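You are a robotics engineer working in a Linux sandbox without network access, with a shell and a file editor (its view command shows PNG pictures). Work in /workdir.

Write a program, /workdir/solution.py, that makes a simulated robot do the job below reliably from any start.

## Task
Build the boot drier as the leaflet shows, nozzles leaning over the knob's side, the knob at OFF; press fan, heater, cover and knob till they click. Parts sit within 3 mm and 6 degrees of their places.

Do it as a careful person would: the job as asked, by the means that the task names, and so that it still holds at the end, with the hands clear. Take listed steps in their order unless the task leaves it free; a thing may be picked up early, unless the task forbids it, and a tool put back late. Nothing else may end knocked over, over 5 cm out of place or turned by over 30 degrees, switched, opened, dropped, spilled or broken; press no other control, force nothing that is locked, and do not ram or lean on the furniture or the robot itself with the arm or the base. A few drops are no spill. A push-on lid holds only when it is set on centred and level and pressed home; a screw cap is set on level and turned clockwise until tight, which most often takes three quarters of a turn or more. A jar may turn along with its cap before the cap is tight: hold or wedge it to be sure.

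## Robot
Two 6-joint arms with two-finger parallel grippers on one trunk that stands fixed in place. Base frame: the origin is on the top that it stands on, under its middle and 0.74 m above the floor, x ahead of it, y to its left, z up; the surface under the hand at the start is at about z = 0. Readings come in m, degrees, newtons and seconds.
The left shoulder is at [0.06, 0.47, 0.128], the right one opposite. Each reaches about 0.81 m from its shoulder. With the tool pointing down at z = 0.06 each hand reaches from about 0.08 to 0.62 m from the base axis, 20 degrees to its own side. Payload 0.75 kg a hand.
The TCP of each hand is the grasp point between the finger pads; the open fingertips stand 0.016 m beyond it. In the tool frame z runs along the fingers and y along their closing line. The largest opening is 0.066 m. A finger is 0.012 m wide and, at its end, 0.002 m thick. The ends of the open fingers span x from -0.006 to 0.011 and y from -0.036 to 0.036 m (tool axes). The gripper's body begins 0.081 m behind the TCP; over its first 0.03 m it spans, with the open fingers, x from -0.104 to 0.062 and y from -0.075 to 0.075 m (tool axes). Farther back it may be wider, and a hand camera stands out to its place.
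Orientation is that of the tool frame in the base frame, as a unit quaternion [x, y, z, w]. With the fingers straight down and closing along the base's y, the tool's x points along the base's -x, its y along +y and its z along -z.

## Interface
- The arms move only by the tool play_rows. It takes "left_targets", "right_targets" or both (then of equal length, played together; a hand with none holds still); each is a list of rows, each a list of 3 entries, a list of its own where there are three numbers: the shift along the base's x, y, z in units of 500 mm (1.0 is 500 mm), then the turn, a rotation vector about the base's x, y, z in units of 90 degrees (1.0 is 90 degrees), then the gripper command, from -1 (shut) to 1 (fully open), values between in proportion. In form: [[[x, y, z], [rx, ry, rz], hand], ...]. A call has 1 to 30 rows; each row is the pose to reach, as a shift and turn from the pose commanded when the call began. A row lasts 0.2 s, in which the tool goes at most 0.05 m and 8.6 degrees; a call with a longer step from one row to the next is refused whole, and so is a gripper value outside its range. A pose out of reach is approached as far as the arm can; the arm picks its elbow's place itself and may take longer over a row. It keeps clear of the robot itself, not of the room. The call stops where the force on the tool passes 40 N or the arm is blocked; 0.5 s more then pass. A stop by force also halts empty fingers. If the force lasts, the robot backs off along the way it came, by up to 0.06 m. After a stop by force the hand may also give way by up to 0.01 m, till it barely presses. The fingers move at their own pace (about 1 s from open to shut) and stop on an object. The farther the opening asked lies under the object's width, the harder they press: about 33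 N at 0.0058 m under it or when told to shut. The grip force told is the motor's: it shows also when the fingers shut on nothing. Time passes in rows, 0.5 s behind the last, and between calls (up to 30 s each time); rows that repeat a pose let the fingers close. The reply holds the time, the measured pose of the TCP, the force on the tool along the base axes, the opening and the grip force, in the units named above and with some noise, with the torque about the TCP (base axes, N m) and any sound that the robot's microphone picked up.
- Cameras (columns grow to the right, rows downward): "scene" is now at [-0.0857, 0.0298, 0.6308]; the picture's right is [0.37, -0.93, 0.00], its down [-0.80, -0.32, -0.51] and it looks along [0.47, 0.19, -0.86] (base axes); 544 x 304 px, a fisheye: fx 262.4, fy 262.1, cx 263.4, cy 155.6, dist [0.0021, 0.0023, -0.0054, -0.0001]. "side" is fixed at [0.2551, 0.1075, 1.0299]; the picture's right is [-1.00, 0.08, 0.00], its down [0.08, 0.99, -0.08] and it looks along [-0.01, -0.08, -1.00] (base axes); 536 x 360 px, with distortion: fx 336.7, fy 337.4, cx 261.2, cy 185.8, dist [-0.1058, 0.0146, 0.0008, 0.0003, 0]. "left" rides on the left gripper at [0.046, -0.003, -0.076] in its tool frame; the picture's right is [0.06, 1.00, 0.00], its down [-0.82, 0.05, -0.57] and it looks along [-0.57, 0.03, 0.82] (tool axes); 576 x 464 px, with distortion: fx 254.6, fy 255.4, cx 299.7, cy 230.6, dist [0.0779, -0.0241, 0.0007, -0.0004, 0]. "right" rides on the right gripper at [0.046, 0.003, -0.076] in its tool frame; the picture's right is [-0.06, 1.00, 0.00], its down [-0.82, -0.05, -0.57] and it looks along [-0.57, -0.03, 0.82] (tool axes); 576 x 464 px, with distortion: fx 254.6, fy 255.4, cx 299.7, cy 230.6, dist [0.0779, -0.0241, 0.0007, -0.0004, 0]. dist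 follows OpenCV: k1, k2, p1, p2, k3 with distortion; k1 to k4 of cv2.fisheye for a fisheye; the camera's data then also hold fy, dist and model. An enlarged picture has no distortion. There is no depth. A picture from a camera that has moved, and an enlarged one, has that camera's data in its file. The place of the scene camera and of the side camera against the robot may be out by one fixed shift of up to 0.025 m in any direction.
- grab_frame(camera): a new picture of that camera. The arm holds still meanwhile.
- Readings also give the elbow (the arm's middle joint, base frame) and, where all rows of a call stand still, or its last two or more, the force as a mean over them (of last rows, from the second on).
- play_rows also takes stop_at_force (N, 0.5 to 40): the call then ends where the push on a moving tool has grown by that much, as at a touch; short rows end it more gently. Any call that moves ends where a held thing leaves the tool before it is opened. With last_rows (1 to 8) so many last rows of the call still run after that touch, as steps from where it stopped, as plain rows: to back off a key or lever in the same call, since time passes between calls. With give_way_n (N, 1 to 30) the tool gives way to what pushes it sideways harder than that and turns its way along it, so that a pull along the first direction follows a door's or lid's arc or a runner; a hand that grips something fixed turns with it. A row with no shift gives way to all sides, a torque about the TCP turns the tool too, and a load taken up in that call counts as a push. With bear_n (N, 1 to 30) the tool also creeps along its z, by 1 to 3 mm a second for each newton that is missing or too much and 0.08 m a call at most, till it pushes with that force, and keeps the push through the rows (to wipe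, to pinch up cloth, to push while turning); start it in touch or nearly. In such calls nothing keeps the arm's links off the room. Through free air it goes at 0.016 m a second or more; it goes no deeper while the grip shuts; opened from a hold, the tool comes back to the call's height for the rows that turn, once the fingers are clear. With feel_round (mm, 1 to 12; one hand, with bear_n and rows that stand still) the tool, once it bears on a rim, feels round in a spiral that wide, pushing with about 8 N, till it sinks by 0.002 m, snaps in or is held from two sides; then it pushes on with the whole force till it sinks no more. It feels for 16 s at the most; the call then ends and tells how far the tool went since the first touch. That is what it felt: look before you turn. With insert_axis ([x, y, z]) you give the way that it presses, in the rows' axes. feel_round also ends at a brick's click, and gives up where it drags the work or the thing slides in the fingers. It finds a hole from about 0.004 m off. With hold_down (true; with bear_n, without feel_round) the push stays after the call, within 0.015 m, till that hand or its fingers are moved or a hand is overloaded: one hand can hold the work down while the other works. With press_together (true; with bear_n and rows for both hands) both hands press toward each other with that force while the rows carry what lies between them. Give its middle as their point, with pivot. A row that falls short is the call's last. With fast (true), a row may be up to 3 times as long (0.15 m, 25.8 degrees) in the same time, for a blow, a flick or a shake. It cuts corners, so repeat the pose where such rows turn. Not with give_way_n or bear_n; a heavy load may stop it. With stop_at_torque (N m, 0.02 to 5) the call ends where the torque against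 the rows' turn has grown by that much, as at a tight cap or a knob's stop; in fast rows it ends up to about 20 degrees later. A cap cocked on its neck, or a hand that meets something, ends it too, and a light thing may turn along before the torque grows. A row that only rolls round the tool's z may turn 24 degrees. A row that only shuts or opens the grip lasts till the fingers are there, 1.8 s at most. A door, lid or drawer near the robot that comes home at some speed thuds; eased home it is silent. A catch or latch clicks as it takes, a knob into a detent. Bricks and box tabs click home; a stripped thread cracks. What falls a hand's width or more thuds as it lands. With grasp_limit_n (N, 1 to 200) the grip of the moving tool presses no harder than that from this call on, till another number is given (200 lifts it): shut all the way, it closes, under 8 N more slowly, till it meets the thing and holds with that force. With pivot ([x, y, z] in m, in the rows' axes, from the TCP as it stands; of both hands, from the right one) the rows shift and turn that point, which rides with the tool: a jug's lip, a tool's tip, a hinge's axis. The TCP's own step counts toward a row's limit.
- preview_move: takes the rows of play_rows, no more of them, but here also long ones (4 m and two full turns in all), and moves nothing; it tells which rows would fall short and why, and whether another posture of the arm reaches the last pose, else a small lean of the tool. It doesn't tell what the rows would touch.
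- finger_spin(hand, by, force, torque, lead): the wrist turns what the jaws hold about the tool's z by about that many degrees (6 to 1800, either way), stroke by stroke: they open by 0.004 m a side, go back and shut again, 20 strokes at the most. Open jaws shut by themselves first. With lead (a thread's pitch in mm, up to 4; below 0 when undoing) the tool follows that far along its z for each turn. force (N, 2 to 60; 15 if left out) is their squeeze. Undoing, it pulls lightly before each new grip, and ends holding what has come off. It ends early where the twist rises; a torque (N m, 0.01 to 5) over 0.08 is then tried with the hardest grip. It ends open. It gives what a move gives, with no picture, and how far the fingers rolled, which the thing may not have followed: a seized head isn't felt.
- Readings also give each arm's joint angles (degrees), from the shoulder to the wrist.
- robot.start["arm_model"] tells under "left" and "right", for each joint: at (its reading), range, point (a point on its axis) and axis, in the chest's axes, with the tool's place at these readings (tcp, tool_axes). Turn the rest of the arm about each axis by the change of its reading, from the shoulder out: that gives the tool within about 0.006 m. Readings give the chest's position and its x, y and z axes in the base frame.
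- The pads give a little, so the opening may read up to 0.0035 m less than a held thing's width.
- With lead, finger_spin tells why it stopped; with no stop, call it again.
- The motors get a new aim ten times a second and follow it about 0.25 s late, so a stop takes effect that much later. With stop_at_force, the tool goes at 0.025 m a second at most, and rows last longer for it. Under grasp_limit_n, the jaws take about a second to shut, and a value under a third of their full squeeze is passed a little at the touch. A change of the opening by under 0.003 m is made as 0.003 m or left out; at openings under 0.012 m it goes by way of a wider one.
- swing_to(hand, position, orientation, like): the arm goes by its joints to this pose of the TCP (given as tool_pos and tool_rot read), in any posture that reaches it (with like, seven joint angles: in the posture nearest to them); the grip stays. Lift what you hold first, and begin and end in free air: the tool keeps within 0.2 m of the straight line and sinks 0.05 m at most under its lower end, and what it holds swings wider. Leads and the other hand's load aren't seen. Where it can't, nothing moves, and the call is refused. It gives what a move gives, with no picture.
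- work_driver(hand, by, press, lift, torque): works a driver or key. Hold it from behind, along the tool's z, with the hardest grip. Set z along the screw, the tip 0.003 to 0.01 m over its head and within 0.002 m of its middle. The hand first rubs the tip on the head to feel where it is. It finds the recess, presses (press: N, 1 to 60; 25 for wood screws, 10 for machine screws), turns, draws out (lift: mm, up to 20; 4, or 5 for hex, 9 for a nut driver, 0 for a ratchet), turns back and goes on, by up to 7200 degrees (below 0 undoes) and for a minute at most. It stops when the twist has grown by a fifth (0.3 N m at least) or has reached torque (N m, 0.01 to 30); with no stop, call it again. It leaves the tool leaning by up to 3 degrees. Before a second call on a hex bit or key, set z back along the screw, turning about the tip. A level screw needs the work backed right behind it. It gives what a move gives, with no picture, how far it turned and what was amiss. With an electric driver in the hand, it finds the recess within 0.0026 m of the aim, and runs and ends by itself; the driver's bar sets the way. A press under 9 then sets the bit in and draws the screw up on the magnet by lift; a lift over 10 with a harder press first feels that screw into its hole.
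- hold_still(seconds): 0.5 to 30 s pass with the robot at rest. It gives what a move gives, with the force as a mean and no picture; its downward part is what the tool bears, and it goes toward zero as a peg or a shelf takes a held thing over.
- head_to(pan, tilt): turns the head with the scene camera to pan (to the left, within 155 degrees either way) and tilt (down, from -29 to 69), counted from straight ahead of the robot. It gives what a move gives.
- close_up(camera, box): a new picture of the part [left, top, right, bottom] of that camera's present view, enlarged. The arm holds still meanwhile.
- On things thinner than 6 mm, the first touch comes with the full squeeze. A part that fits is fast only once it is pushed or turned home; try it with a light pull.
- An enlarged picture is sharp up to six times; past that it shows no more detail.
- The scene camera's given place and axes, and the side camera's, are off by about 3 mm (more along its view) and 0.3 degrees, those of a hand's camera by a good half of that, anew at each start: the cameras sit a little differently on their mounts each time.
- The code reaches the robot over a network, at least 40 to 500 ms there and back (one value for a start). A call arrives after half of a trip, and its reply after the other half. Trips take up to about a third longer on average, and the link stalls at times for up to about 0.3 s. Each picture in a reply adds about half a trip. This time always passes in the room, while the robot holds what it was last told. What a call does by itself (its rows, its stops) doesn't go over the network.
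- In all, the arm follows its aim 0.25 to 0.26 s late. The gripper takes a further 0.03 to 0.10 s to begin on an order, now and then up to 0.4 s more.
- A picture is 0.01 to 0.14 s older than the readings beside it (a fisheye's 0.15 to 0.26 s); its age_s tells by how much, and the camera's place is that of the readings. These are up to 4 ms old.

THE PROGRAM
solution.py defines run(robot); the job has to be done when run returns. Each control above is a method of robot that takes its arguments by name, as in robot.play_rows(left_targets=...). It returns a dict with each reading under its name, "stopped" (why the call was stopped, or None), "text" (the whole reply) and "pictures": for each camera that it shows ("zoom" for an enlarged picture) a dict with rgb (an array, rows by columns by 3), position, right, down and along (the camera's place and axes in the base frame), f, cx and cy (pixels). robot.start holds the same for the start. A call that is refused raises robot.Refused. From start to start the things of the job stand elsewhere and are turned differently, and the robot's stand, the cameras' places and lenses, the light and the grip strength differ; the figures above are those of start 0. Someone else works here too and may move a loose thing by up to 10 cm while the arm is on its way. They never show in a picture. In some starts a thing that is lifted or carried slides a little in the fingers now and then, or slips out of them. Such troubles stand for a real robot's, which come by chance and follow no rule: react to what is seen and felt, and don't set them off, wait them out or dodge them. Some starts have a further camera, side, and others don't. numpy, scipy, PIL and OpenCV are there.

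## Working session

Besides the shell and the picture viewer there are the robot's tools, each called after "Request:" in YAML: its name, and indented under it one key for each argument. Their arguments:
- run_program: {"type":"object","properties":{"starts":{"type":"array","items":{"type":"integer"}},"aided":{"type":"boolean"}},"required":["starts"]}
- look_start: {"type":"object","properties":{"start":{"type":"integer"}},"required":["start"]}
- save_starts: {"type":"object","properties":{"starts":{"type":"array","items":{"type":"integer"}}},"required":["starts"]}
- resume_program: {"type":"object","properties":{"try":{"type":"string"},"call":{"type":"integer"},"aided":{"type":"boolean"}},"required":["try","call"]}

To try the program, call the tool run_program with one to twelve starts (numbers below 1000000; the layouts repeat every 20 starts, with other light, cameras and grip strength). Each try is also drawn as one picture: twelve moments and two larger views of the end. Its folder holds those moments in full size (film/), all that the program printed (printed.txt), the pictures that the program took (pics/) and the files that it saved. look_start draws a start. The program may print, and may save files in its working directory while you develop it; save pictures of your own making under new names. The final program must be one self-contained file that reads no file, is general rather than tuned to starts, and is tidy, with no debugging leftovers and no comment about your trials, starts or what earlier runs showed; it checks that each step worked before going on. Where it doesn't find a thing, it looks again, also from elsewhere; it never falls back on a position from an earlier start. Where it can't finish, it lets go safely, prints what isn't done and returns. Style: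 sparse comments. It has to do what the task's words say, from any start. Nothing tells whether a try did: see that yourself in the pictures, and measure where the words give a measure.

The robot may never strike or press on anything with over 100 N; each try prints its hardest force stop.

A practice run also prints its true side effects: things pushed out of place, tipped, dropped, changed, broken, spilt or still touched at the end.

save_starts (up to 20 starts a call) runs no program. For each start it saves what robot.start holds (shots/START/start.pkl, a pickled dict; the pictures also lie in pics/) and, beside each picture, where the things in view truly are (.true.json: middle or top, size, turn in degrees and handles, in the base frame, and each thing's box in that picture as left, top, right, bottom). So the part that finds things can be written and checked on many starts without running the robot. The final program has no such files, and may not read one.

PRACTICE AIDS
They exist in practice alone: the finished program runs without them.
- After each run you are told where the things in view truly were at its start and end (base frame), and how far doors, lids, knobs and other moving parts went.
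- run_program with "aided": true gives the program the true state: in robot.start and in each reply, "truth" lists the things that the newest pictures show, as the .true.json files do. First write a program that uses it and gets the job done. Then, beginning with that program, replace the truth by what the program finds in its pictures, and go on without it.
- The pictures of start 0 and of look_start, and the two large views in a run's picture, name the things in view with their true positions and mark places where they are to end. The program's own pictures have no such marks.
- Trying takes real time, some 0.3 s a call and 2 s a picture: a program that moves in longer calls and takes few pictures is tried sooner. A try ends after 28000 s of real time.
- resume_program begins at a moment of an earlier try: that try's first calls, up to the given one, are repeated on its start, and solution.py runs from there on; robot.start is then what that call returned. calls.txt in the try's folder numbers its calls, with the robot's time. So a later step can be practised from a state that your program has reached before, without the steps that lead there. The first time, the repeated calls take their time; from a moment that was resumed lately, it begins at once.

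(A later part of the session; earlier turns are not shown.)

```bash
cd /workdir && cat src/c_* src/d_*
```

```text
# ---------------------------------------------------------------- the kit (mm)

PAD, TIP = np.array([[2.7, 0, 8], [2.7, 0, 16]]) * MM
HALF_TURN = (EYE, pose(rz(180)))
AROUND = range(-180, 180, 15)
FROM_ABOVE = (-45, -30, -20, -10, 0, 10, 20, 30, 45)


def span(x0, x1, y0, y1, z):
    return rect(x1 - x0, y1 - y0, z, (x0 + x1) / 2, (y0 + y1) / 2)


def block(w, d, z0, z1, x=0, y=0):
    return np.array([[x, y, (z0 + z1) / 2], [w / 2, d / 2, (z1 - z0) / 2]]) * MM


def socket(shape, paint, w, d, z0, z1, x=0, flat=1.5, wall=3.0, lead=3.0):
    steps = ((0, z0), (0, z1), (flat, z1), (wall, z1 - lead), (wall, z0))
    return shape.loft(paint, *[rect(w - 2 * i, d - 2 * i, z, x) for i, z in steps], caps=False)


def rounded(shape, paint, w, d, z0, z1, r, y=0):
    steps = ((0, z0), (0, z1 - r), (0.3 * r, z1 - 0.3 * r), (r, z1))
    return shape.loft(paint, *[rect(w - 2 * i, d - 2 * i, z, 0, y) for i, z in steps], soft=True)


def grille(shape, paint, x, count, pitch, width, z0, z1):
    for side in (1, -1):
        for y in (np.arange(count) - (count - 1) / 2) * pitch:
            a, b = y - width / 2, y + width / 2
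            shape.mark(paint, np.array([[x, a, z0], [x, b, z0], [x, b, z1], [x, a, z1]]) * [side, side, 1])
    return shape


def pinches(points, heading, width, leans):
    """Grasps (tool pose in the part, width) that close along a level heading of the part."""
    turns = [rz(heading - 90 + flip) @ ry(180 + lean) for flip in (0, 180) for lean in leans]
    return [(pose(R, np.array(p) * MM - R @ PAD), width * MM) for p in points for R in turns]


class Kind:
    """How a sort of thing looks, what room it takes, how it can rest and how it can be held."""

    def __init__(self, shape, paint, blocks, rests=(), twins=(EYE,), grasps=()):
        self.shape, self.paint, self.blocks = shape.done(), paint, np.array(blocks)
        self.twins, self.grasps = twins, list(grasps)
        faces = np.stack(np.meshgrid(*[np.linspace(-1, 1, 5)] * 3), -1).reshape(-1, 3)
        faces = faces[(np.abs(faces) == 1).sum(1) > 1]
        self.hull = np.concatenate([centre + faces * half for centre, half in self.blocks])
        self.rests = []
        for R in (np.eye(3), *rests):
            lowest, middle = (shape.corners @ R[2]).min(), R @ shape.middle
            self.rests.append(pose(R, (-middle[0], -middle[1], -lowest)))


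def make_board():
    shape = Shape().loft('board', rect(270, 700, -6), rect(270, 700, 0))
    shape.backdrop = True
    return Kind(shape, 'board', [block(270, 700, -30, 0)])


def make_stand():
    return Kind(socket(Shape(), 'wood', 79.2, 15.2, 0, 10), 'wood', [block(80, 16, 0, 10)])


def make_leaflet():
    shape = Shape().loft('white', rect(4, 420, 0), rect(4, 420, 265, 124))
    return Kind(shape, 'white', [block(200, 420, z, z + 45, 98 + z * 0.47) for z in range(0, 265, 45)])


def make_column(foot, radius, height):
    shape = Shape().loft('dark', ring(foot, 0, n=16), ring(foot, 20, n=16))
    shape.loft('dark', ring(radius, 20, n=8), ring(radius, min(height, 120), n=8))
    return Kind(shape, 'dark', [block(1.8 * foot, 1.8 * foot, 0, 20), block(1.8 * radius, 1.8 * radius, 0, height)])


def make_case():
    shape = socket(Shape(), 'dark', 215.2, 91.2, 0, 55, flat=2.4, wall=3.6, lead=2.4)
    shape.face(rect(208, 84, 10), 'dark')
    rounded(shape, 'dark', 216, 52.4, 0, 34, 3, -71.8)
    socket(shape, 'grey', 15.2, 79.2, 10, 28, -72)
    socket(shape, 'grey', 25.2, 63.2, 10, 24, 62)
    shape.loft('steel', ring(16, 10, -8), ring(16, 18, -8), caps=False).mark('white', ring(16, 18, -8))
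    for x, y, z0, z1 in ((-8, 0, 18, 35), (60, -70, 34, 44)):
        shape.loft('steel', *[ring(r, z, x, y, 12) for r, z in ((3, z0), (3, z1 - 2), (1.5, z1))], soft=True)
        shape.mark('white', ring(1.5, z1 + 0.02, x, y, 12))
    strokes = [(x, x + 2, -68.5, -59) for x in (-95.1, -61.7, -51.9, -42, -32.1, -28.3, -19.2)]
    strokes += [(-28.3, -20.9, y, y + 1.6) for y in (-68.5, -64.5, -60.6)]
    strokes += [(-64.6, -56.7, -60.6, -59), (78.5, 84.3, -75, -73.7), (89.2, 90.9, -74.9, -66.3),
                (93.2, 94.9, -74.9, -70)]
    for x in (30.3, 36.2):
        strokes += [(x, x + 1.5, -73.9, -67.2), (x, x + 4.9, -68.4, -67.2), (x, x + 4.9, -71.4, -70.2)]
    for stroke in strokes:
        shape.mark('white', span(*stroke, 34.4))
    for x, y, r in ((-81.05, -63.75, 4.85), (-70.3, -63.75, 4.85), (25.85, -70.6, 3.4)):
        shape.mark('white', ring(r, 34.4, x, y, 16)).mark('dark', ring(0.63 * r, 34.42, x, y, 12))
    walls = [block(216, 4, 0, 55, 0, y) for y in (-44, 44)] + [block(4, 92, 0, 55, x) for x in (-106, 106)]
    return Kind(shape, 'dark', walls + [
        block(216, 98, 0, 10), block(216, 52, 0, 34, 0, -72), block(15, 79, 0, 28, -72),
        block(25, 63, 0, 24, 62), block(6, 6, 0, 35, -8), block(6, 6, 0, 44, 60, -70)])


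def make_filter():
    shape = Shape().loft('blue', rect(6, 70, 0), rect(7.8, 72, 2), rect(7.8, 72, 35))
    return Kind(grille(shape, 'grey', 3.95, 1, 0, 63, 5, 30), 'blue', [block(8, 72, 0, 35)],
                (ry(90),), HALF_TURN, pinches([(0, 0, 29.5)], 0, 8, FROM_ABOVE))


def make_heater():
    shape = Shape().loft('red', rect(17.2, 55.2, 0), rect(18, 56, 0.6), rect(18, 56, 34))
    grasps = pinches([(0, 0, 26)], 0, 18, FROM_ABOVE) + pinches([(0, 0, 17)], 0, 18, AROUND)
    grasps += pinches([(-3.5, 0, 20), (3.5, 0, 20)], 90, 56, range(-180, 180, 5))
    grasps += [(at(0, 0, 17, ry(a)) @ T, w) for a in (-90, 90) for T, w in pinches([(0, 0, 2)], 0, 34, (-20, 0, 20))]
    return Kind(grille(shape, 'white', 9.4, 14, 3.4, 1.5, 13.2, 30.8), 'red', [block(18, 56, 0, 34)],
                (ry(90), rx(180), rx(90)), HALF_TURN, grasps)


def make_fan():
    shape = Shape().loft('orange', ring(29, 0, n=36), ring(29, 3, n=36))
    shape.loft('orange', ring(8, 3), ring(8, 28), ring(7, 29))
    for a in range(0, 360, 30):
        shape.loft('orange', *[span(14, 28.5, -0.8, 0.8, z) @ rz(a).T for z in (3, 15)])
    grasps = [g for a in range(0, 180, 30) for g in pinches([(0, 0, 25)], a, 16, FROM_ABOVE)]
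    return Kind(shape, 'orange', [block(58, 34, 0, 15), block(34, 58, 0, 15), block(16, 16, 0, 29)],
                (rx(147), rx(90)), [pose(rz(a)) for a in range(0, 360, 30)], grasps)


def make_cover():
    shape = Shape().loft('white', rect(216, 92, 7.2), rect(216, 92, 10.2))
    shape.loft('grey', rect(204, 80, 0), rect(206.8, 82.8, 3), rect(206.8, 82.8, 7.2), soft=True)
    for x in (-60, 60):
        socket(shape, 'grey', 43.2, 35.2, 10.2, 32.5, x)
        for k in range(-2, 3):
            shape.mark('vent', rect(3.6, 20, 10.6, x + 6 * k))
    rounded(shape, 'white', 40, 12, 10.2, 26.8, 2)
    blocks = [block(216, 92, 0, 10), block(40, 12, 0, 27), block(43, 35, 0, 32, -60), block(43, 35, 0, 32, 60)]
    grasps = pinches([(0, 0, 21.5)], 90, 12, FROM_ABOVE[1:-1]) + pinches([(0, 0, 21.5)], 0, 40, FROM_ABOVE)
    return Kind(shape, 'white', blocks, (), HALF_TURN, grasps)


def make_tube():
    steps = ((1.2, 0), (0, 2.4), (0, 107.6), (1.2, 110), (3, 110), (3, 0), (1.2, 0))
    shape = Shape().loft('teal', *[rect(36 - 2 * i, 28 - 2 * i, z) for i, z in steps], caps=False)
    points = [(0, 0, 14), (0, 0, 96)]
    twins = HALF_TURN + (at(0, 0, 110, rx(180)), at(0, 0, 110, ry(180)))
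    return Kind(shape, 'teal', [block(36, 28, 0, 110)], (rx(90), ry(90)), twins,
                pinches(points, 90, 28, AROUND) + pinches(points, 0, 36, AROUND))


def make_nozzle():
    shape = Shape().loft('dark', rect(43.2, 35.2, 0), rect(43.2, 35.2, 21))
    side = np.array([[-18.2, 21.3], [18.2, 21.3], [17.7, 35.1], [8.3, 51.6], [-19.6, 68], [-32.8, 68],
                     [-37.6, 58.7], [-36.7, 55.8]])
    inward = unit(np.roll(side, -1, 0) - side) @ [[0, 1], [-1, 0]]
    inward = (inward + np.roll(inward, 1, 0)) / (1 + (inward * np.roll(inward, 1, 0)).sum(1))[:, None]
    steps = ((-21.4, 3), (-20.5, 0.9), (-18.4, 0), (18.4, 0), (20.5, 0.9), (21.4, 3))
    shape.loft('dark', *[np.c_[np.full(8, x), side + inward * i] for x, i in steps], soft=True)
    for x in range(-14, 15, 7):
        shape.mark('orange', span(x - 2.05, x + 2.05, -32.7, -20.5, 68.2))
    grasps = pinches([(0, -3, 41)], 0, 43, AROUND) + pinches([(0, 0, 11)], 90, 35, AROUND)
    return Kind(shape, 'dark', [block(43, 36, 0, 50), block(43, 40, 40, 68, 0, -18)],
                (rx(71), ry(90), ry(-90), rx(-120), rx(-150)), (EYE,), grasps)


def make_knob():
    shape = Shape().loft('white', ring(15, 0, n=32), ring(15, 16.5, n=32), ring(13.5, 18, n=32))
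    shape.mark('red', span(-13.7, -1.7, -1.4, 1.4, 18.4))
    grasps = [g for a in range(0, 180, 15) for g in pinches([(0, 0, 11.5)], a, 30, FROM_ABOVE)]
    return Kind(shape, 'white', [block(30, 18, 0, 18), block(18, 30, 0, 18)],
                (rx(180), rx(90), ry(90), ry(-90)), (EYE,), grasps)


# ---------------------------------------------------------------- fitting shapes to pictures

OPPONENT = np.array([[1 / 3, 1 / 3, 1 / 3], [1, -1, 0], [0.5, 0.5, -1]], np.float32)


class View:
    """An undistorted picture and the pose of its camera."""

    def __init__(self, picture, frame):
        self.rgb, self.frame = picture['rgb'], frame
        self.f, self.c = picture['f'], np.array([picture['cx'], picture['cy']])
        self.size = np.array(self.rgb.shape[1::-1])
        self.blurred = {}

    @property
    def camera(self):
        return self.frame.T

    def smooth(self, sigma):
        if sigma not in self.blurred:
            self.blurred[sigma] = cv2.GaussianBlur(self.rgb.astype(np.float32), (0, 0), sigma)
        return self.blurred[sigma]

    def local(self, points):
        return (points - self.camera[:3, 3]) @ self.camera[:3, :3]

    def project(self, points):
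        p = self.local(points)
        return self.f * p[..., :2] / np.maximum(p[..., 2:], 1e-3) + self.c

    def rays(self, uv):
        return np.concatenate([(uv - self.c) / self.f, np.ones_like(uv[..., :1])], -1)

    def on_level(self, uv, z):
        d = self.rays(np.asarray(uv, float)) @ self.camera[:3, :3].T
        return self.camera[:3, 3] + d * (z - self.camera[2, 3]) / d[..., 2:]

    def inside(self, uv, margin=3):
        return ((uv > margin) & (uv < self.size - 1 - margin)).all(-1)

    def sample(self, uv, sigma):
        return cv2.remap(self.smooth(sigma), uv.astype(np.float32), None, cv2.INTER_LINEAR,
                         borderMode=cv2.BORDER_REPLICATE)

    def cast(self, scene, uv):
        """Depth, expected log colour and index in the scene of what these pixels show."""
        rays = self.rays(uv).astype(np.float32)
        nearness = np.zeros(len(uv), np.float32)
        colour = np.tile(PAINT['table'], (len(uv), 1))
        owner = np.full(len(uv), -1)
        for index, (shape, T) in enumerate(scene):
            centre = self.local(apply(T, shape.middle))
            close = np.flatnonzero(norm(np.cross(unit(rays), centre), axis=1) < shape.radius)
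            if not len(close):
                continue
            normals = shape.normals @ T[:3, :3].T
            tris = self.local(apply(T, shape.tris))
            sides = np.cross(tris[:, [1, 2, 0]], tris[:, [2, 0, 1]])
            volume = (sides[:, 0] * tris[:, 0]).sum(1)
            front = np.flatnonzero(volume < -1e-13)
            if not len(front):
                continue
            sides = (sides[front] / volume[front, None, None]).astype(np.float32)
            u, v, w = (rays[close] @ sides[:, k].T for k in range(3))
            hits = np.where(np.minimum(np.minimum(u, v), w) >= 0, u + v + w, 0)
            first = hits.argmax(1)
            near = hits[np.arange(len(close)), first] * (0.7 if index and shape.backdrop else 1)
            won = near > nearness[close]
            rows, face = close[won], front[first[won]]
            shade = np.log(0.5 + 0.5 * np.clip(normals[face, 2], -0.3, 1))
            nearness[rows], owner[rows] = near[won], index
            colour[rows] = shape.paints[face] + shade[:, None]
        return 1 / np.maximum(nearness, 1e-3), colour, owner


class Outline:
    """Points on the edges of a shape that a view should show, with the expected colour step."""

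    def __init__(self, view, shape, T, others=(), count=500, reach=1.5, margin=3):
        eye = apply(inv(T), view.camera[:3, 3])
        left = ((eye - shape.a) * shape.left).sum(1) > 0
        right = ((eye - shape.a) * shape.right).sum(1) > 0
        edge = np.flatnonzero((left != right) | (left & shape.sharp))
        span = shape.b[edge] - shape.a[edge]
        sight = (shape.a[edge] + shape.b[edge]) / 2 - eye
        length = norm(np.cross(span, unit(sight)), axis=1) / np.maximum(norm(sight, axis=1), 0.04)
        ends, total = np.cumsum(length * view.f), length.sum() * view.f
        pitch = max(2.5, total / (8 * count))
        marks = np.arange(0.5, total - 0.5, pitch)
        k = np.searchsorted(ends, marks)
        along = 1 - (ends[k] - marks) / (length[k] * view.f)
        points = shape.a[edge[k]] + along[:, None] * span[k]
        world = apply(T, points)
        keep = np.flatnonzero(view.inside(view.project(world), margin) & (view.local(world)[:, 2] > 0.02))
        stride = max(1, len(keep) // (2 * count))
        keep = keep[::stride]
        self.view, self.edge, self.pitch = view, edge[k[keep]], pitch * stride
        self.points, self.tangents = points[keep], unit(span[k[keep]])
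        scene = [(shape, T), *others]
        world = apply(T, self.points + 0.1 * MM * (shape.left + shape.right)[self.edge])
        depth = view.cast(scene, view.project(world))[0]
        self.keep(depth > view.local(world)[:, 2] - 1.0 * MM)
        uv, normal = self.project(T)
        _, colour, owner = view.cast(scene, np.concatenate([uv + d * reach * normal for d in (1, -1, 2.2, -2.2)]))
        colour, owner = colour.reshape(4, -1, 3) @ OPPONENT.T, owner.reshape(4, -1)
        self.step = (colour[0] - colour[1]).astype(np.float32)
        size = (self.step ** 2).sum(1)
        narrow = ((colour[:2] - colour[2:]) ** 2).sum((0, 2)) > 0.5 * size
        self.trust = size / (size + 0.12) * np.where(narrow, 0.3, 1)
        upright = (np.abs(shape.left @ T[2, :3]) < 0.5) & (np.abs(shape.right @ T[2, :3]) < 0.5)
        corner = (upright & (shape.left != shape.right).any(1))[self.edge]
        self.rim = owner[0] != owner[1]
        self.keep((owner[:2] == 0).any(0) & (self.rim | (size > 1e-4) | corner))

    def keep(self, mask):
        for name, value in vars(self).items():
            if isinstance(value, np.ndarray):
                setattr(self, name, value[mask])

    def weights(self):
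        """Points on one edge err together, so those of a long edge count less."""
        return (1 + np.bincount(self.edge)[self.edge] * self.pitch / 25) ** -0.5

    def evidence(self):
        """The length in pixels of all that should show clearly."""
        return self.trust @ self.weights() * self.pitch

    def project(self, T):
        uv = self.view.project(apply(T, self.points))
        t = unit(self.view.project(apply(T, self.points + 0.1 * MM * self.tangents)) - uv)
        return uv, np.c_[t[:, 1], -t[:, 0]]

    def rate(self, step):
        """How well seen colour steps (points x places x 3) agree with the expected ones, 0 to 1."""
        size = np.sqrt((step * step).sum(-1)) + 1e-6
        cos = np.einsum('nsk,nk->ns', step, unit(self.step)) / size
        trust = self.trust[:, None]
        strength = size * size / (size * size + (0.05 + 0.12 * norm(self.step, axis=1)[:, None]) ** 2)
        return strength * ((1 - trust) * 0.7 + trust * np.maximum(cos, 0) ** 2)

    def match(self, T, window):
        """The likeliest edge across each point: its offset in pixels and its weight."""
        uv, normal = self.project(T)
        sigma, stride = (1.0, 1.0) if window < 8 else (2.0, 2.0)
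        half = int(2 * window / stride) + 4
        offsets = np.arange(-half, half + 1) * stride
        line = uv[:, None] + offsets[:, None] * normal[:, None]
        side = 1.5 * sigma * np.c_[-normal[:, 1], normal[:, 0]][:, None]
        a, b = self.view.sample(line + side, sigma), self.view.sample(line - side, sigma)
        profile = (a + b + self.view.sample(line, sigma)) / 3
        slope = norm(profile[:, 2:] - profile[:, :-2], axis=2)
        before, peak, after = slope[:, :-2], slope[:, 1:-1], slope[:, 2:]
        logs = np.log(profile + 8) @ OPPONENT.T
        skew = norm(a - b, axis=2)[:, 2:-2] / (1.5 * peak + 1)
        rate = self.rate(logs[:, 4:] - logs[:, :-4]) / (1 + (2 * skew) ** 2)
        rate *= (peak >= before) & (peak > after) & self.view.inside(line[:, 2:-2], 2)
        best = (rate * np.exp(-0.5 * (offsets[2:-2] / window) ** 2)).argmax(1)
        rows = np.arange(len(uv))
        before, peak, after = before[rows, best], peak[rows, best], after[rows, best]
        fine = np.clip(0.5 * (after - before) / np.maximum(2 * peak - before - after, 1e-6), -1, 1)
        return offsets[2:-2][best] + fine * stride, rate[rows, best]

    def jacobian(self, T):
        """Pixels across each edge per shift (m) and turn (degrees) of the shape."""
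        world = apply(T, self.points)
        p, normal = self.view.local(world), self.project(T)[1]
        g = np.c_[normal, -(normal * p[:, :2]).sum(1) / p[:, 2]] * self.view.f / p[:, 2:]
        g = g @ self.view.camera[:3, :3].T
        return np.c_[g, np.radians(np.cross(world - T[:3, 3], g))]

    def scan(self, T, radius, stride):
        """The mean rating of the outline for each shift of it in the picture."""
        uv, normal = self.project(T)
        steps = np.arange(-int(radius / stride), int(radius / stride) + 1) * stride
        shifts = np.stack(np.meshgrid(steps, steps), -1).reshape(-1, 2)
        places, reach = uv[:, None] + shifts, (0.8 * stride + 0.5) * normal[:, None]
        sigma = max(1.0, round(0.5 * stride))
        a, b = self.view.sample(places + reach, sigma), self.view.sample(places - reach, sigma)
        rate = self.rate(np.log((a + 8) / (b + 8)) @ OPPONENT.T)
        return shifts, (rate * self.trust[:, None]).sum(0) / (self.trust.sum() + 1)


def spread(shift, turn_by):
    """The covariance of a pose known to so many mm and degrees (numbers or triples)."""
    return np.diag(np.r_[np.ones(3) * shift * MM, np.ones(3) * turn_by] ** 2)


class Fit:
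    """A shape's pose refined from a guess, held by a prior (pose and covariance)."""

    def __init__(self, views, shape, T, others, prior, windows, count=400):
        mean, known = prior[0], inv(prior[1])
        self.T, self.score, self.support, self.seen, self.prior = T, 0.0, 0.0, 0, prior
        for k, window in enumerate(windows):
            if k % 2 == 0:
                outlines = [Outline(view, shape, T, others, count) for view in views]
                outlines = [o for o in outlines if len(o.points) > 5]
                if not outlines:
                    return
            offset, rate = map(np.concatenate, zip(*(o.match(T, window) for o in outlines)))
            J = np.concatenate([o.jacobian(T) for o in outlines])
            trust = np.concatenate([o.trust for o in outlines])
            weight = np.concatenate([o.weights() / o.weights().mean() for o in outlines])
            share = weight * min(1, 60 / len(J)) / max(0.5, window / 3) ** 2
            pull, d = delta(T, mean), np.zeros(6)
            for width in (1.5, 1, 0.7, 0.5, 0.4):
                w = share * rate * (0.25 + trust) / (1 + ((offset - J @ d) / (width * window)) ** 2) ** 2
                H = J.T @ (J * w[:, None])
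                d = np.linalg.solve(H + known, J.T @ (w * offset) + known @ pull)
            T = moved(T, d)
        good = rate * np.exp(-0.5 * ((offset - J @ d) / max(1.0, 0.5 * window)) ** 2)
        rim = np.concatenate([o.rim for o in outlines])
        trust = trust * weight * np.where(rim, 1, min(1, (trust[rim].sum() + 5) / (trust[~rim].sum() + 5)))
        self.T, self.covariance = T, inv(H + known)
        self.seen, self.score = len(J), (good * trust).sum() / (trust.sum() + 1)
        self.support = self.score * sum(o.evidence() for o in outlines)


def search(views, shape, priors, others, radius, steps=14, keep=3, judge=lambda fit: fit.score):
    """Slides each prior's pose over the first view by up to radius (m) and refines the best places."""
    view, found = views[0], []
    for prior in priors:
        T = prior[0]
        pixels = radius * view.f / max(view.local(apply(T, shape.middle))[2], 0.08)
        stride = max(2.0, pixels / steps)
        outline = Outline(view, shape, T, others, 110 if len(priors) == 1 else 60, min(stride, 3))
        if len(outline.points) < 10:
            continue
        depth = np.median(view.local(apply(T, outline.points))[:, 2])
        shifts, score = outline.scan(T, pixels, stride)
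        for _ in range(keep if len(priors) == 1 else 1):
            k = score.argmax()
            found.append((score[k], shifted(T, view.camera[:3, :2] @ shifts[k] * depth / view.f), prior, stride))
            score[norm(shifts - shifts[k], axis=1) < 2.5 * stride] = 0
    found.sort(key=lambda f: -f[0])
    fits = [Fit(views, shape, T, others, prior, (2 * stride, 1.4 * stride, stride, 3, 2), 150)
            for _, T, prior, stride in found[:keep]]
    return max(fits, key=judge, default=None)
```

```bash
cd /workdir && cat src/e_* src/f_*
```

```text
# ---------------------------------------------------------------- what is believed about poses

class Belief:
    """A Kalman filter over the error terms of all frames."""

    def __init__(self):
        self.frames, self.P = [], np.zeros((0, 0))

    def add(self, frame):
        self.frames.append(frame)
        self.P = np.pad(self.P, (0, 6))
        return slice(len(self.P) - 6, len(self.P))

    def between(self, a, b, point):
        H = a.jacobian(point) - b.jacobian(point)
        return H, H @ self.P @ H.T

    def absorb(self, H, before, change, after):
        gain = self.P @ H.T @ inv(before)
        self.P = self.P - gain @ (before - after) @ gain.T
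        self.P = (self.P + self.P.T) / 2
        for frame in self.frames:
            frame.correct(gain[frame.slots] @ change)
        self.refresh()

    def refresh(self):
        for frame in self.frames:
            frame.cached = None


class Frame:
    """A pose within a parent frame, uncertain by a shift and a turn in the parent's axes."""

    def __init__(self, belief, local=EYE, parent=None, covariance=0):
        self.belief, self.slots = belief, belief.add(self)
        self.reset(local, parent, covariance)

    @property
    def base(self):
        return self.parent.T if self.parent else EYE

    @property
    def T(self):
        if self.cached is None:
            self.cached = self.base @ self.local
        return self.cached

    def reset(self, local, parent, covariance):
        self.local, self.parent = local, parent
        self.belief.P[self.slots] = self.belief.P[:, self.slots] = 0
        self.loosen(covariance)
        self.belief.refresh()

    def loosen(self, covariance):
        self.belief.P[self.slots, self.slots] += covariance

    def fade(self, share, covariance):
        """Keeps a share of the error that was learnt; the rest is drawn anew from the covariance."""
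        self.local = moved(EYE, share * delta(EYE, self.local))
        self.belief.P[self.slots] *= share
        self.belief.P[:, self.slots] *= share
        self.loosen((1 - share ** 2) * covariance)

    def correct(self, d):
        self.local = moved(self.local, d)

    def jacobian(self, point):
        J = self.parent.jacobian(point) if self.parent else np.zeros((6, len(self.belief.P)))
        R, own = self.base[:3, :3], J[:, self.slots]
        own[:3, :3] = own[3:, 3:] = R
        own[:3, 3:] = np.radians(np.cross(R.T, point - self.T[:3, 3]).T)
        return J

    def attach(self, parent):
        """Moves to another parent without changing the pose or what is known about it."""
        T, F = self.T, np.eye(len(self.belief.P))
        J = self.jacobian(T[:3, 3]) - (parent.jacobian(T[:3, 3]) if parent else 0)
        self.parent = parent
        self.local = inv(self.base) @ T
        F[self.slots] = np.kron(np.eye(2), self.base[:3, :3].T) @ J
        self.belief.P = F @ self.belief.P @ F.T


class Thing(Frame):
    def __init__(self, belief, name, kind, local=None, parent=None, covariance=0):
        super().__init__(belief, EYE if local is None else local, parent, covariance)
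        self.name, self.kind, self.known = name, kind, local is not None

    @property
    def middle(self):
        return apply(self.T, self.kind.shape.middle)


# ---------------------------------------------------------------- finding things

BOARD_TOP = 6 * MM
MODEL_ERROR, GROUP_ERROR = spread(0.15, 0.1), spread(1.0, 0.3)
FAINT, SEEN, CLEAR = 0.22, 0.3, 0.65  # shares of an outline that match
VISIBLE = 20  # pixels of outline


class Trouble(Exception):
    pass


class NoWay(Trouble):
    pass


def camera_pose(picture):
    u, _, v = np.linalg.svd(np.c_[picture['right'], picture['down'], picture['along']])
    return pose(u @ v, picture['position'])


def pointer_error(view, T):
    """By how many degrees the knob's red mark is turned from where this pose has it."""
    angles = np.arange(-180, 180, 2)
    points = apply(pose(rz(angles)), np.array([(-r, 0, 18.4) for r in range(6, 13)]) * MM)
    logs = np.log(view.sample(view.project(points @ T[:3, :3].T + T[:3, 3]), 1.0) + 8)
    red = (logs[..., 0] - logs[..., 1]).mean(1)
    red -= np.median(red)
    if red.max() < 0.15 or (red > 0.5 * red.max()).mean() > 0.12 or (view.camera - T)[:3, 3] @ T[:3, 2] < 0:
        return 0
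    return np.degrees(np.angle(np.maximum(red - 0.5 * red.max(), 0) @ np.exp(1j * np.radians(angles))))


class World:
    """The things on the table, and the head camera that finds them."""

    def __init__(self, robot):
        self.robot, self.belief, self.arms = robot, Belief(), []
        self.eye = Frame(self.belief, covariance=spread(12, 0.3))
        thing = partial(Thing, self.belief)
        self.board, self.leaflet = thing('board', make_board()), thing('leaflet', make_leaflet())
        self.stand = thing('stand', make_stand(), at(70, 165, 0), self.board, spread((1, 1, 0.1), 0.3))
        self.case, self.cover = thing('case', make_case()), thing('cover', make_cover())
        self.filter, self.heater = thing('filter', make_filter()), thing('heater', make_heater())
        self.fan, self.knob = thing('fan', make_fan()), thing('knob', make_knob())
        tube, nozzle, base = make_tube(), make_nozzle(), make_column(115, 70, 120)
        self.tubes = [thing('tube', tube) for _ in range(2)]
        self.nozzles = [thing('nozzle', nozzle) for _ in range(2)]
        self.parts = [self.cover, *self.tubes, self.filter, self.heater, self.fan, *self.nozzles, self.knob]
        self.columns = [thing('post', make_column(55, 42, 450), EYE),
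                        thing('base', base, at(60, 470, 0)), thing('base', base, at(60, -470, 0))]
        self.things = [self.board, self.leaflet, self.stand, self.case, *self.parts, *self.columns]
        self.lens, self.balance = None, 0

    def aim_head(self, pan=0, tilt=62):
        self.robot.head_to(pan=pan, tilt=tilt)
        self.robot.hold_still(seconds=0.5)
        error = delta(camera_pose(self.lens), self.eye.T) if self.lens else np.zeros(6)
        self.eye.loosen(spread(1, 0.2) if self.lens else 0)
        self.lens = self.robot.grab_frame(camera='scene')['pictures']['scene']
        self.eye.local = moved(camera_pose(self.lens), error)
        self.belief.refresh()

    def zoom(self, point, radius):
        """An enlarged head-camera picture of what lies within the radius of a point."""
        lens, p = self.lens, apply(inv(self.eye.T), np.array(point, float))
        centre = lens['f'] * np.arctan2(norm(p[:2]), p[2]) * unit(p[:2]) + [lens['cx'], lens['cy']]
        size = np.array(lens['rgb'].shape[1::-1])
        half = np.clip(lens['f'] * radius / norm(p), 45, size[1] / 2)
        centre = np.clip(centre, half, size - half)
        box = np.r_[centre - half, centre + half].astype(int).tolist()
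        return View(self.robot.close_up(camera='scene', box=box)['pictures']['zoom'], self.eye)

    def overview(self):
        return [self.zoom((0.27, y, 0), 0.26) for y in (0.225, -0.205)]

    def around(self, *things):
        """Everything else that may show beside or in front of these things."""
        scene = [(t.kind.shape, t.T) for t in self.things if t.known and t not in things]
        return scene + [piece for arm in self.arms if arm.tips not in things for piece in arm.pieces()]

    def expect(self, thing, view):
        """How a view measures a thing; its distance is told by its size, which is known only so well."""
        H, S = self.belief.between(thing, view.frame, thing.T[:3, 3])
        depth = np.r_[thing.middle - view.camera[:3, 3], 0, 0, 0] * 0.15 * MM / thing.kind.shape.radius
        return H, S + MODEL_ERROR + np.outer(depth, depth)

    def observe(self, views, thing, start=None, moves=(), company=()):
        """Fits a thing near where it is expected and learns from that; None if it is out of sight.

        Moves are shifts and turns, in its parent's axes, that it may have made unnoticed.
        Things in its company are fitted as one piece with it, which is less exact but hard to mistake."""
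        T, others = thing.T, self.around(thing, *company)
        shape = merge([(t.kind.shape, inv(T) @ t.T) for t in (thing, *company)])
        outlines = [(o.evidence(), o) for view in views for o in [Outline(view, shape, T, others, 150)]]
        outlines = [o for evidence, o in sorted(outlines, key=lambda pair: -pair[0]) if evidence > VISIBLE]
        if not outlines:
            return None
        views, moves = [o.view for o in outlines], np.reshape(moves, (-1, 6))
        thing.loosen(moves.T @ moves / 400)
        H, S = self.expect(thing, views[0])
        S = S + GROUP_ERROR * bool(company)
        J = outlines[0].jacobian(T)
        given = start is not None
        blur = 1.0 if given else np.sqrt(((J @ S) * J).sum(1).mean())
        if blur > 4:
            depth = np.median(views[0].local(apply(T, outlines[0].points))[:, 2])
            errors = np.random.default_rng(0).multivariate_normal(np.zeros(6), S, min(int(blur / 10), 8))
            priors = [(moved(T, d), S) for d in (np.zeros(6), *errors, *-errors)]
            fit = search(views, shape, priors, others, min(4 * blur * depth / views[0].f, 0.06))
            start, blur = fit and fit.T, 1.0
        windows = np.geomspace(max(3, 2.5 * blur), 1.5, 5)
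        fit = Fit(views, shape, T if start is None else start, others, (T, S), windows)
        angle = pointer_error(views[0], fit.T) if thing is self.knob and not given else 0
        if abs(angle) > 5:
            twist = np.r_[0, 0, 0, thing.local[:3, 2] * angle]
            thing.loosen(np.outer(twist, twist))
            return self.observe(views, thing, fit.T @ pose(rz(angle)), moves)
        least = FAINT if len(moves) else SEEN
        if len(moves) and fit.score < CLEAR:
            steps = moves @ np.kron(np.eye(2), thing.base[:3, :3]).T
            rival = self.rival(views, shape, T, others, S, steps)
            if rival.score > max(fit.score + 0.05, SEEN) and rival.support > fit.support + VISIBLE:
                thing.loosen(4 * moves.T @ moves + spread(0.3, 0.5))
                fit, S = rival, rival.prior[1]
        if fit.score < least:
            return False
        self.belief.absorb(H, S, delta(T, fit.T), fit.covariance)
        return True

    def rival(self, views, shape, T, others, S, steps):
        """The best fit if a thing has moved by some such steps."""
        prior = T, S + 4 * steps.T @ steps + spread(0.3, 0.5)
        fits = [Fit(views, shape, moved(T, 1.5 * d), others, prior, (10, 7, 4, 2.5), 120)
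                for d in (*steps, *-steps, np.zeros(6))]
        if max(fit.score for fit in fits) < CLEAR:
            guesses = [(moved(T, k * d), prior[1]) for d in steps for k in (-5, -2.5, 1, 2.5, 5)]
            fits += filter(None, [search(views, shape, guesses, others, 18 * MM, keep=4)])
        return Fit(views, shape, max(fits, key=lambda fit: fit.score).T, others, prior, (3, 2.5, 2, 1.5))

    def orient(self, views):
        """Learns where a camera is from all that stands on the table."""
        held = [arm.held for arm in self.arms]
        things = [t for t in (self.stand, self.case, *self.parts) if t.known and t not in held]
        return self.observe(views, self.board, company=things)

    def resting(self, kind, T, doubt=4 * MM):
        """The pose lowered onto board or table, with its covariance; near the board's edge also tipped."""
        corners = apply(T, kind.shape.corners)
        floor = corners[:, 2].min()
        low = corners[corners[:, 2] < floor + 4 * MM]
        spot = apply(inv(self.board.T), low)[:, :2]
        inset = np.array([0.135, 0.35]) - np.abs(spot)
        if inset.min() > doubt or inset.min(1).max() < -doubt:
            return [(shifted(T, UP * (BOARD_TOP * (inset.min() > 0) - floor)), spread((40, 40, 0.5), (0.7, 0.7, 30)))]
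        axis = inset.min(0).argmin()
        outward, foot = self.board.T[:3, axis] * np.sign(spot[:, axis].mean()), (low.min(0) + low.max(0)) / 2
        tip = min(np.degrees(1.8 * BOARD_TOP / np.ptp(low @ outward)), 20)
        tipped = pose(turn(np.cross(UP, outward) * tip), foot * [1, 1, 0] + UP * BOARD_TOP) @ shifted(T, -foot)
        return [(P, spread((40, 40, 2.5), (0.7 * tip, 0.7 * tip, 30)))
                for P in (shifted(T, UP * (BOARD_TOP - floor)), tipped)]

    def upright(self, T, kind):
        """The rest of a kind that is nearest to a pose, at the same place and heading."""
        rest = max(kind.rests, key=lambda r: r[2, :3] @ T[2, :3])
        level = pose(rz(yaw_of(T @ inv(rest)))) @ rest
        return shifted(level, apply(T, kind.shape.middle) - apply(level, kind.shape.middle))

    def mismatch(self, rgb, paint):
        """How unlike a paint these colours are, allowing for shade."""
        d = ((np.log(rgb + 8) - self.balance - paint) @ OPPONENT.T).astype(np.float32)
        d[..., 0] *= np.where(d[..., 0] < 0, 0.25, 0.5)
        return (d * d).sum(-1)

    def painted(self, view, paint):
        """The pixels of a view that look most like this paint."""
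        names = ('board', 'table', 'dark', 'white', 'orange', 'red', 'blue', 'teal')
        return np.argmin([self.mismatch(view.smooth(1.0), PAINT[n]) for n in names], 0) == names.index(paint)

    def explained(self, view, shape, T, others):
        """The share of the disc round a shape whose colours the shape accounts for and nothing else does."""
        centre, line = apply(T, shape.middle), np.linspace(-1, 1, 36)
        grid = np.stack(np.meshgrid(line, line), -1).reshape(-1, 2)
        uv = view.project(centre + grid @ view.camera[:3, :2].T * shape.radius)
        uv = uv[view.inside(uv)]
        if not len(uv):
            return 0
        _, colour, owner = view.cast([(shape, T), *others], uv)
        seen, behind = view.sample(uv[None], 1.0)[0], view.cast([(shape, shifted(T, UP * 9)), *others], uv)[1]
        there, absent = self.mismatch(seen, colour), self.mismatch(seen, behind)
        return ((absent - there) / (absent + there + 0.02))[owner == 0].sum() / len(grid)

    def places(self, view, z):
        return view.on_level(np.stack(np.meshgrid(*map(np.arange, view.size)), -1), z)

    def seeds(self, views, thing):
        """Where the views show most of a thing's paint that no known thing accounts for."""
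        kind, found = thing.kind, []
        for view in views:
            places = self.places(view, BOARD_TOP + kind.shape.middle[2])
            mask = self.painted(view, kind.paint) & (np.abs(places[..., :2] - [0.3, 0]) < [0.32, 0.5]).all(-1)
            mask = mask.astype(np.float32)
            for other in self.things:
                hides = other is self.leaflet or other in self.columns or other.kind is kind
                if other.known and (hides or kind.paint in other.kind.shape.colours):
                    hull = cv2.convexHull(view.project(apply(other.T, other.kind.shape.corners)).astype(np.int32))
                    cv2.fillConvexPoly(mask, hull, 0)
                    cv2.polylines(mask, [hull], True, 0, 5)
            sigma = min(0.45 * kind.shape.radius, 0.04) * view.f / norm(view.on_level(view.c, 0) - view.camera[:3, 3]) * 0.9
            mass = cv2.GaussianBlur(mask, (0, 0), sigma, borderType=cv2.BORDER_CONSTANT)
            rows, columns = np.nonzero((mass == cv2.dilate(mass, np.ones((15, 15)))) & (mass > 0.03))
            found += zip(mass[rows, columns], places[rows, columns])
        chosen = []
        for _, place in sorted(found, key=lambda f: -f[0]):
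            if all(norm(place - other) > 0.03 for other in chosen):
                chosen.append(place)
        return chosen[:4]

    def match(self, view, thing, place):
        """The best fit of a thing that rests, in any way, about the line of sight to a place."""
        kind, fits = thing.kind, []
        pixel, others = view.project(place), self.around(thing)
        ground = [(self.board.kind.shape, self.board.T)]

        def merit(fit):
            return fit.score * self.explained(view, kind.shape, fit.T, others)

        for rest in kind.rests:
            corners = apply(rest, kind.shape.corners)
            centre = view.on_level(pixel, BOARD_TOP + apply(rest, kind.shape.middle)[2])
            step = np.clip(0.45 / norm(corners[:, :2], axis=1).max(), 7, 20)
            poses = [pose(rz(a), centre) @ rest for a in np.arange(0, 360, step)]
            priors = [prior for T in poses for prior in self.resting(kind, T, 12 * MM)]
            fit = search([view], kind.shape, priors, ground, 0.014 + 0.35 * kind.shape.radius, 11, 4, merit)
            if fit:
                prior = min(self.resting(kind, self.upright(fit.T, kind)), key=lambda p: norm(delta(p[0], fit.T)[3:]))
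                fit = Fit([view], kind.shape, fit.T, others, prior, (5, 4, 3, 2, 1.5))
                fit.merit = merit(fit) * (1 if rest is kind.rests[0] else 0.85)
                fits.append(fit)
        return max(fits, key=lambda fit: fit.merit, default=None)

    def find(self, views, thing, zoom):
        thing.known, best = False, None
        for place in self.seeds(views, thing):
            view = zoom(place, 1.3 * thing.kind.shape.radius)
            fit = self.match(view, thing, place)
            if fit and fit.score > SEEN and fit.merit > 0.012 and (best is None or fit.merit > best[0].merit):
                best = fit, view
            if best and best[0].merit > 0.03 and best[0].score > 0.42:
                break
        if best:
            fit, view = best
            thing.reset(fit.prior[0], None, fit.prior[1])
            thing.known = bool(self.observe([view], thing, fit.T))
        return thing.known

    def find_board(self, views):
        places = np.concatenate([self.places(view, BOARD_TOP)[::3, ::3].reshape(-1, 3) for view in views])
        rgb = np.concatenate([view.smooth(1.0)[::3, ::3].reshape(-1, 3) for view in views])
        logs, inside = np.log(rgb + 8), (np.abs(places[:, :2] - [0.3, 0]) < [0.27, 0.45]).all(1)
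        table = np.median(logs[inside], axis=0)
        tint = logs - table
        green = inside & (tint[:, 1] - tint[:, 0] > 0.2) & (tint[:, 2] - tint[:, 0] < 0.6) & (tint[:, 1] > -1.1)
        if green.sum() < 500:
            return False
        self.balance = np.median(logs[green], axis=0) - PAINT['board']
        PAINT['table'] = np.median(logs[inside & (places[:, 0] < 0.14)], axis=0) - self.balance
        centre = np.percentile(places[green], (2, 98), axis=0).mean(0)
        return self.settle(views, self.board, [pose(rz(a), centre) for a in range(-9, 10, 3)],
                           spread((30, 30, 0.1), (0.05, 0.05, 5)), 0.04)

    def find_leaflet(self, views):
        feet = [self.board.T @ at(180, y, -6) for y in range(-150, 151, 50)]
        guesses = [T @ pose(rz(a)) for T in feet for a in (-6, -3, 0, 3, 6)]
        return self.settle(views, self.leaflet, guesses, spread((40, 40, 0.5), (0.3, 1, 5)), 0.03,
                           lambda fit: fit.score * ((inv(self.board.T) @ fit.T)[0, 3] > 0.147))

    def settle(self, views, thing, guesses, covariance, radius, judge=lambda fit: fit.score):
        """Finds a big flat thing from a few guesses."""
        thing.reset(guesses[0], None, covariance)
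        S, others = self.expect(thing, views[0])[1], self.around(thing)
        fits = [search(order, thing.kind.shape, [(T, S) for T in guesses], others, radius, 14, 6, judge)
                for order in (views, views[::-1])]
        fit = max(filter(None, fits), key=judge, default=None)
        thing.known = fit is not None and fit.score > 0.6 * SEEN
        if thing.known:
            thing.reset(fit.prior[0], None, covariance)
            if not self.observe(views, thing, fit.T):
                thing.reset(fit.T, None, covariance)
        return thing.known
```

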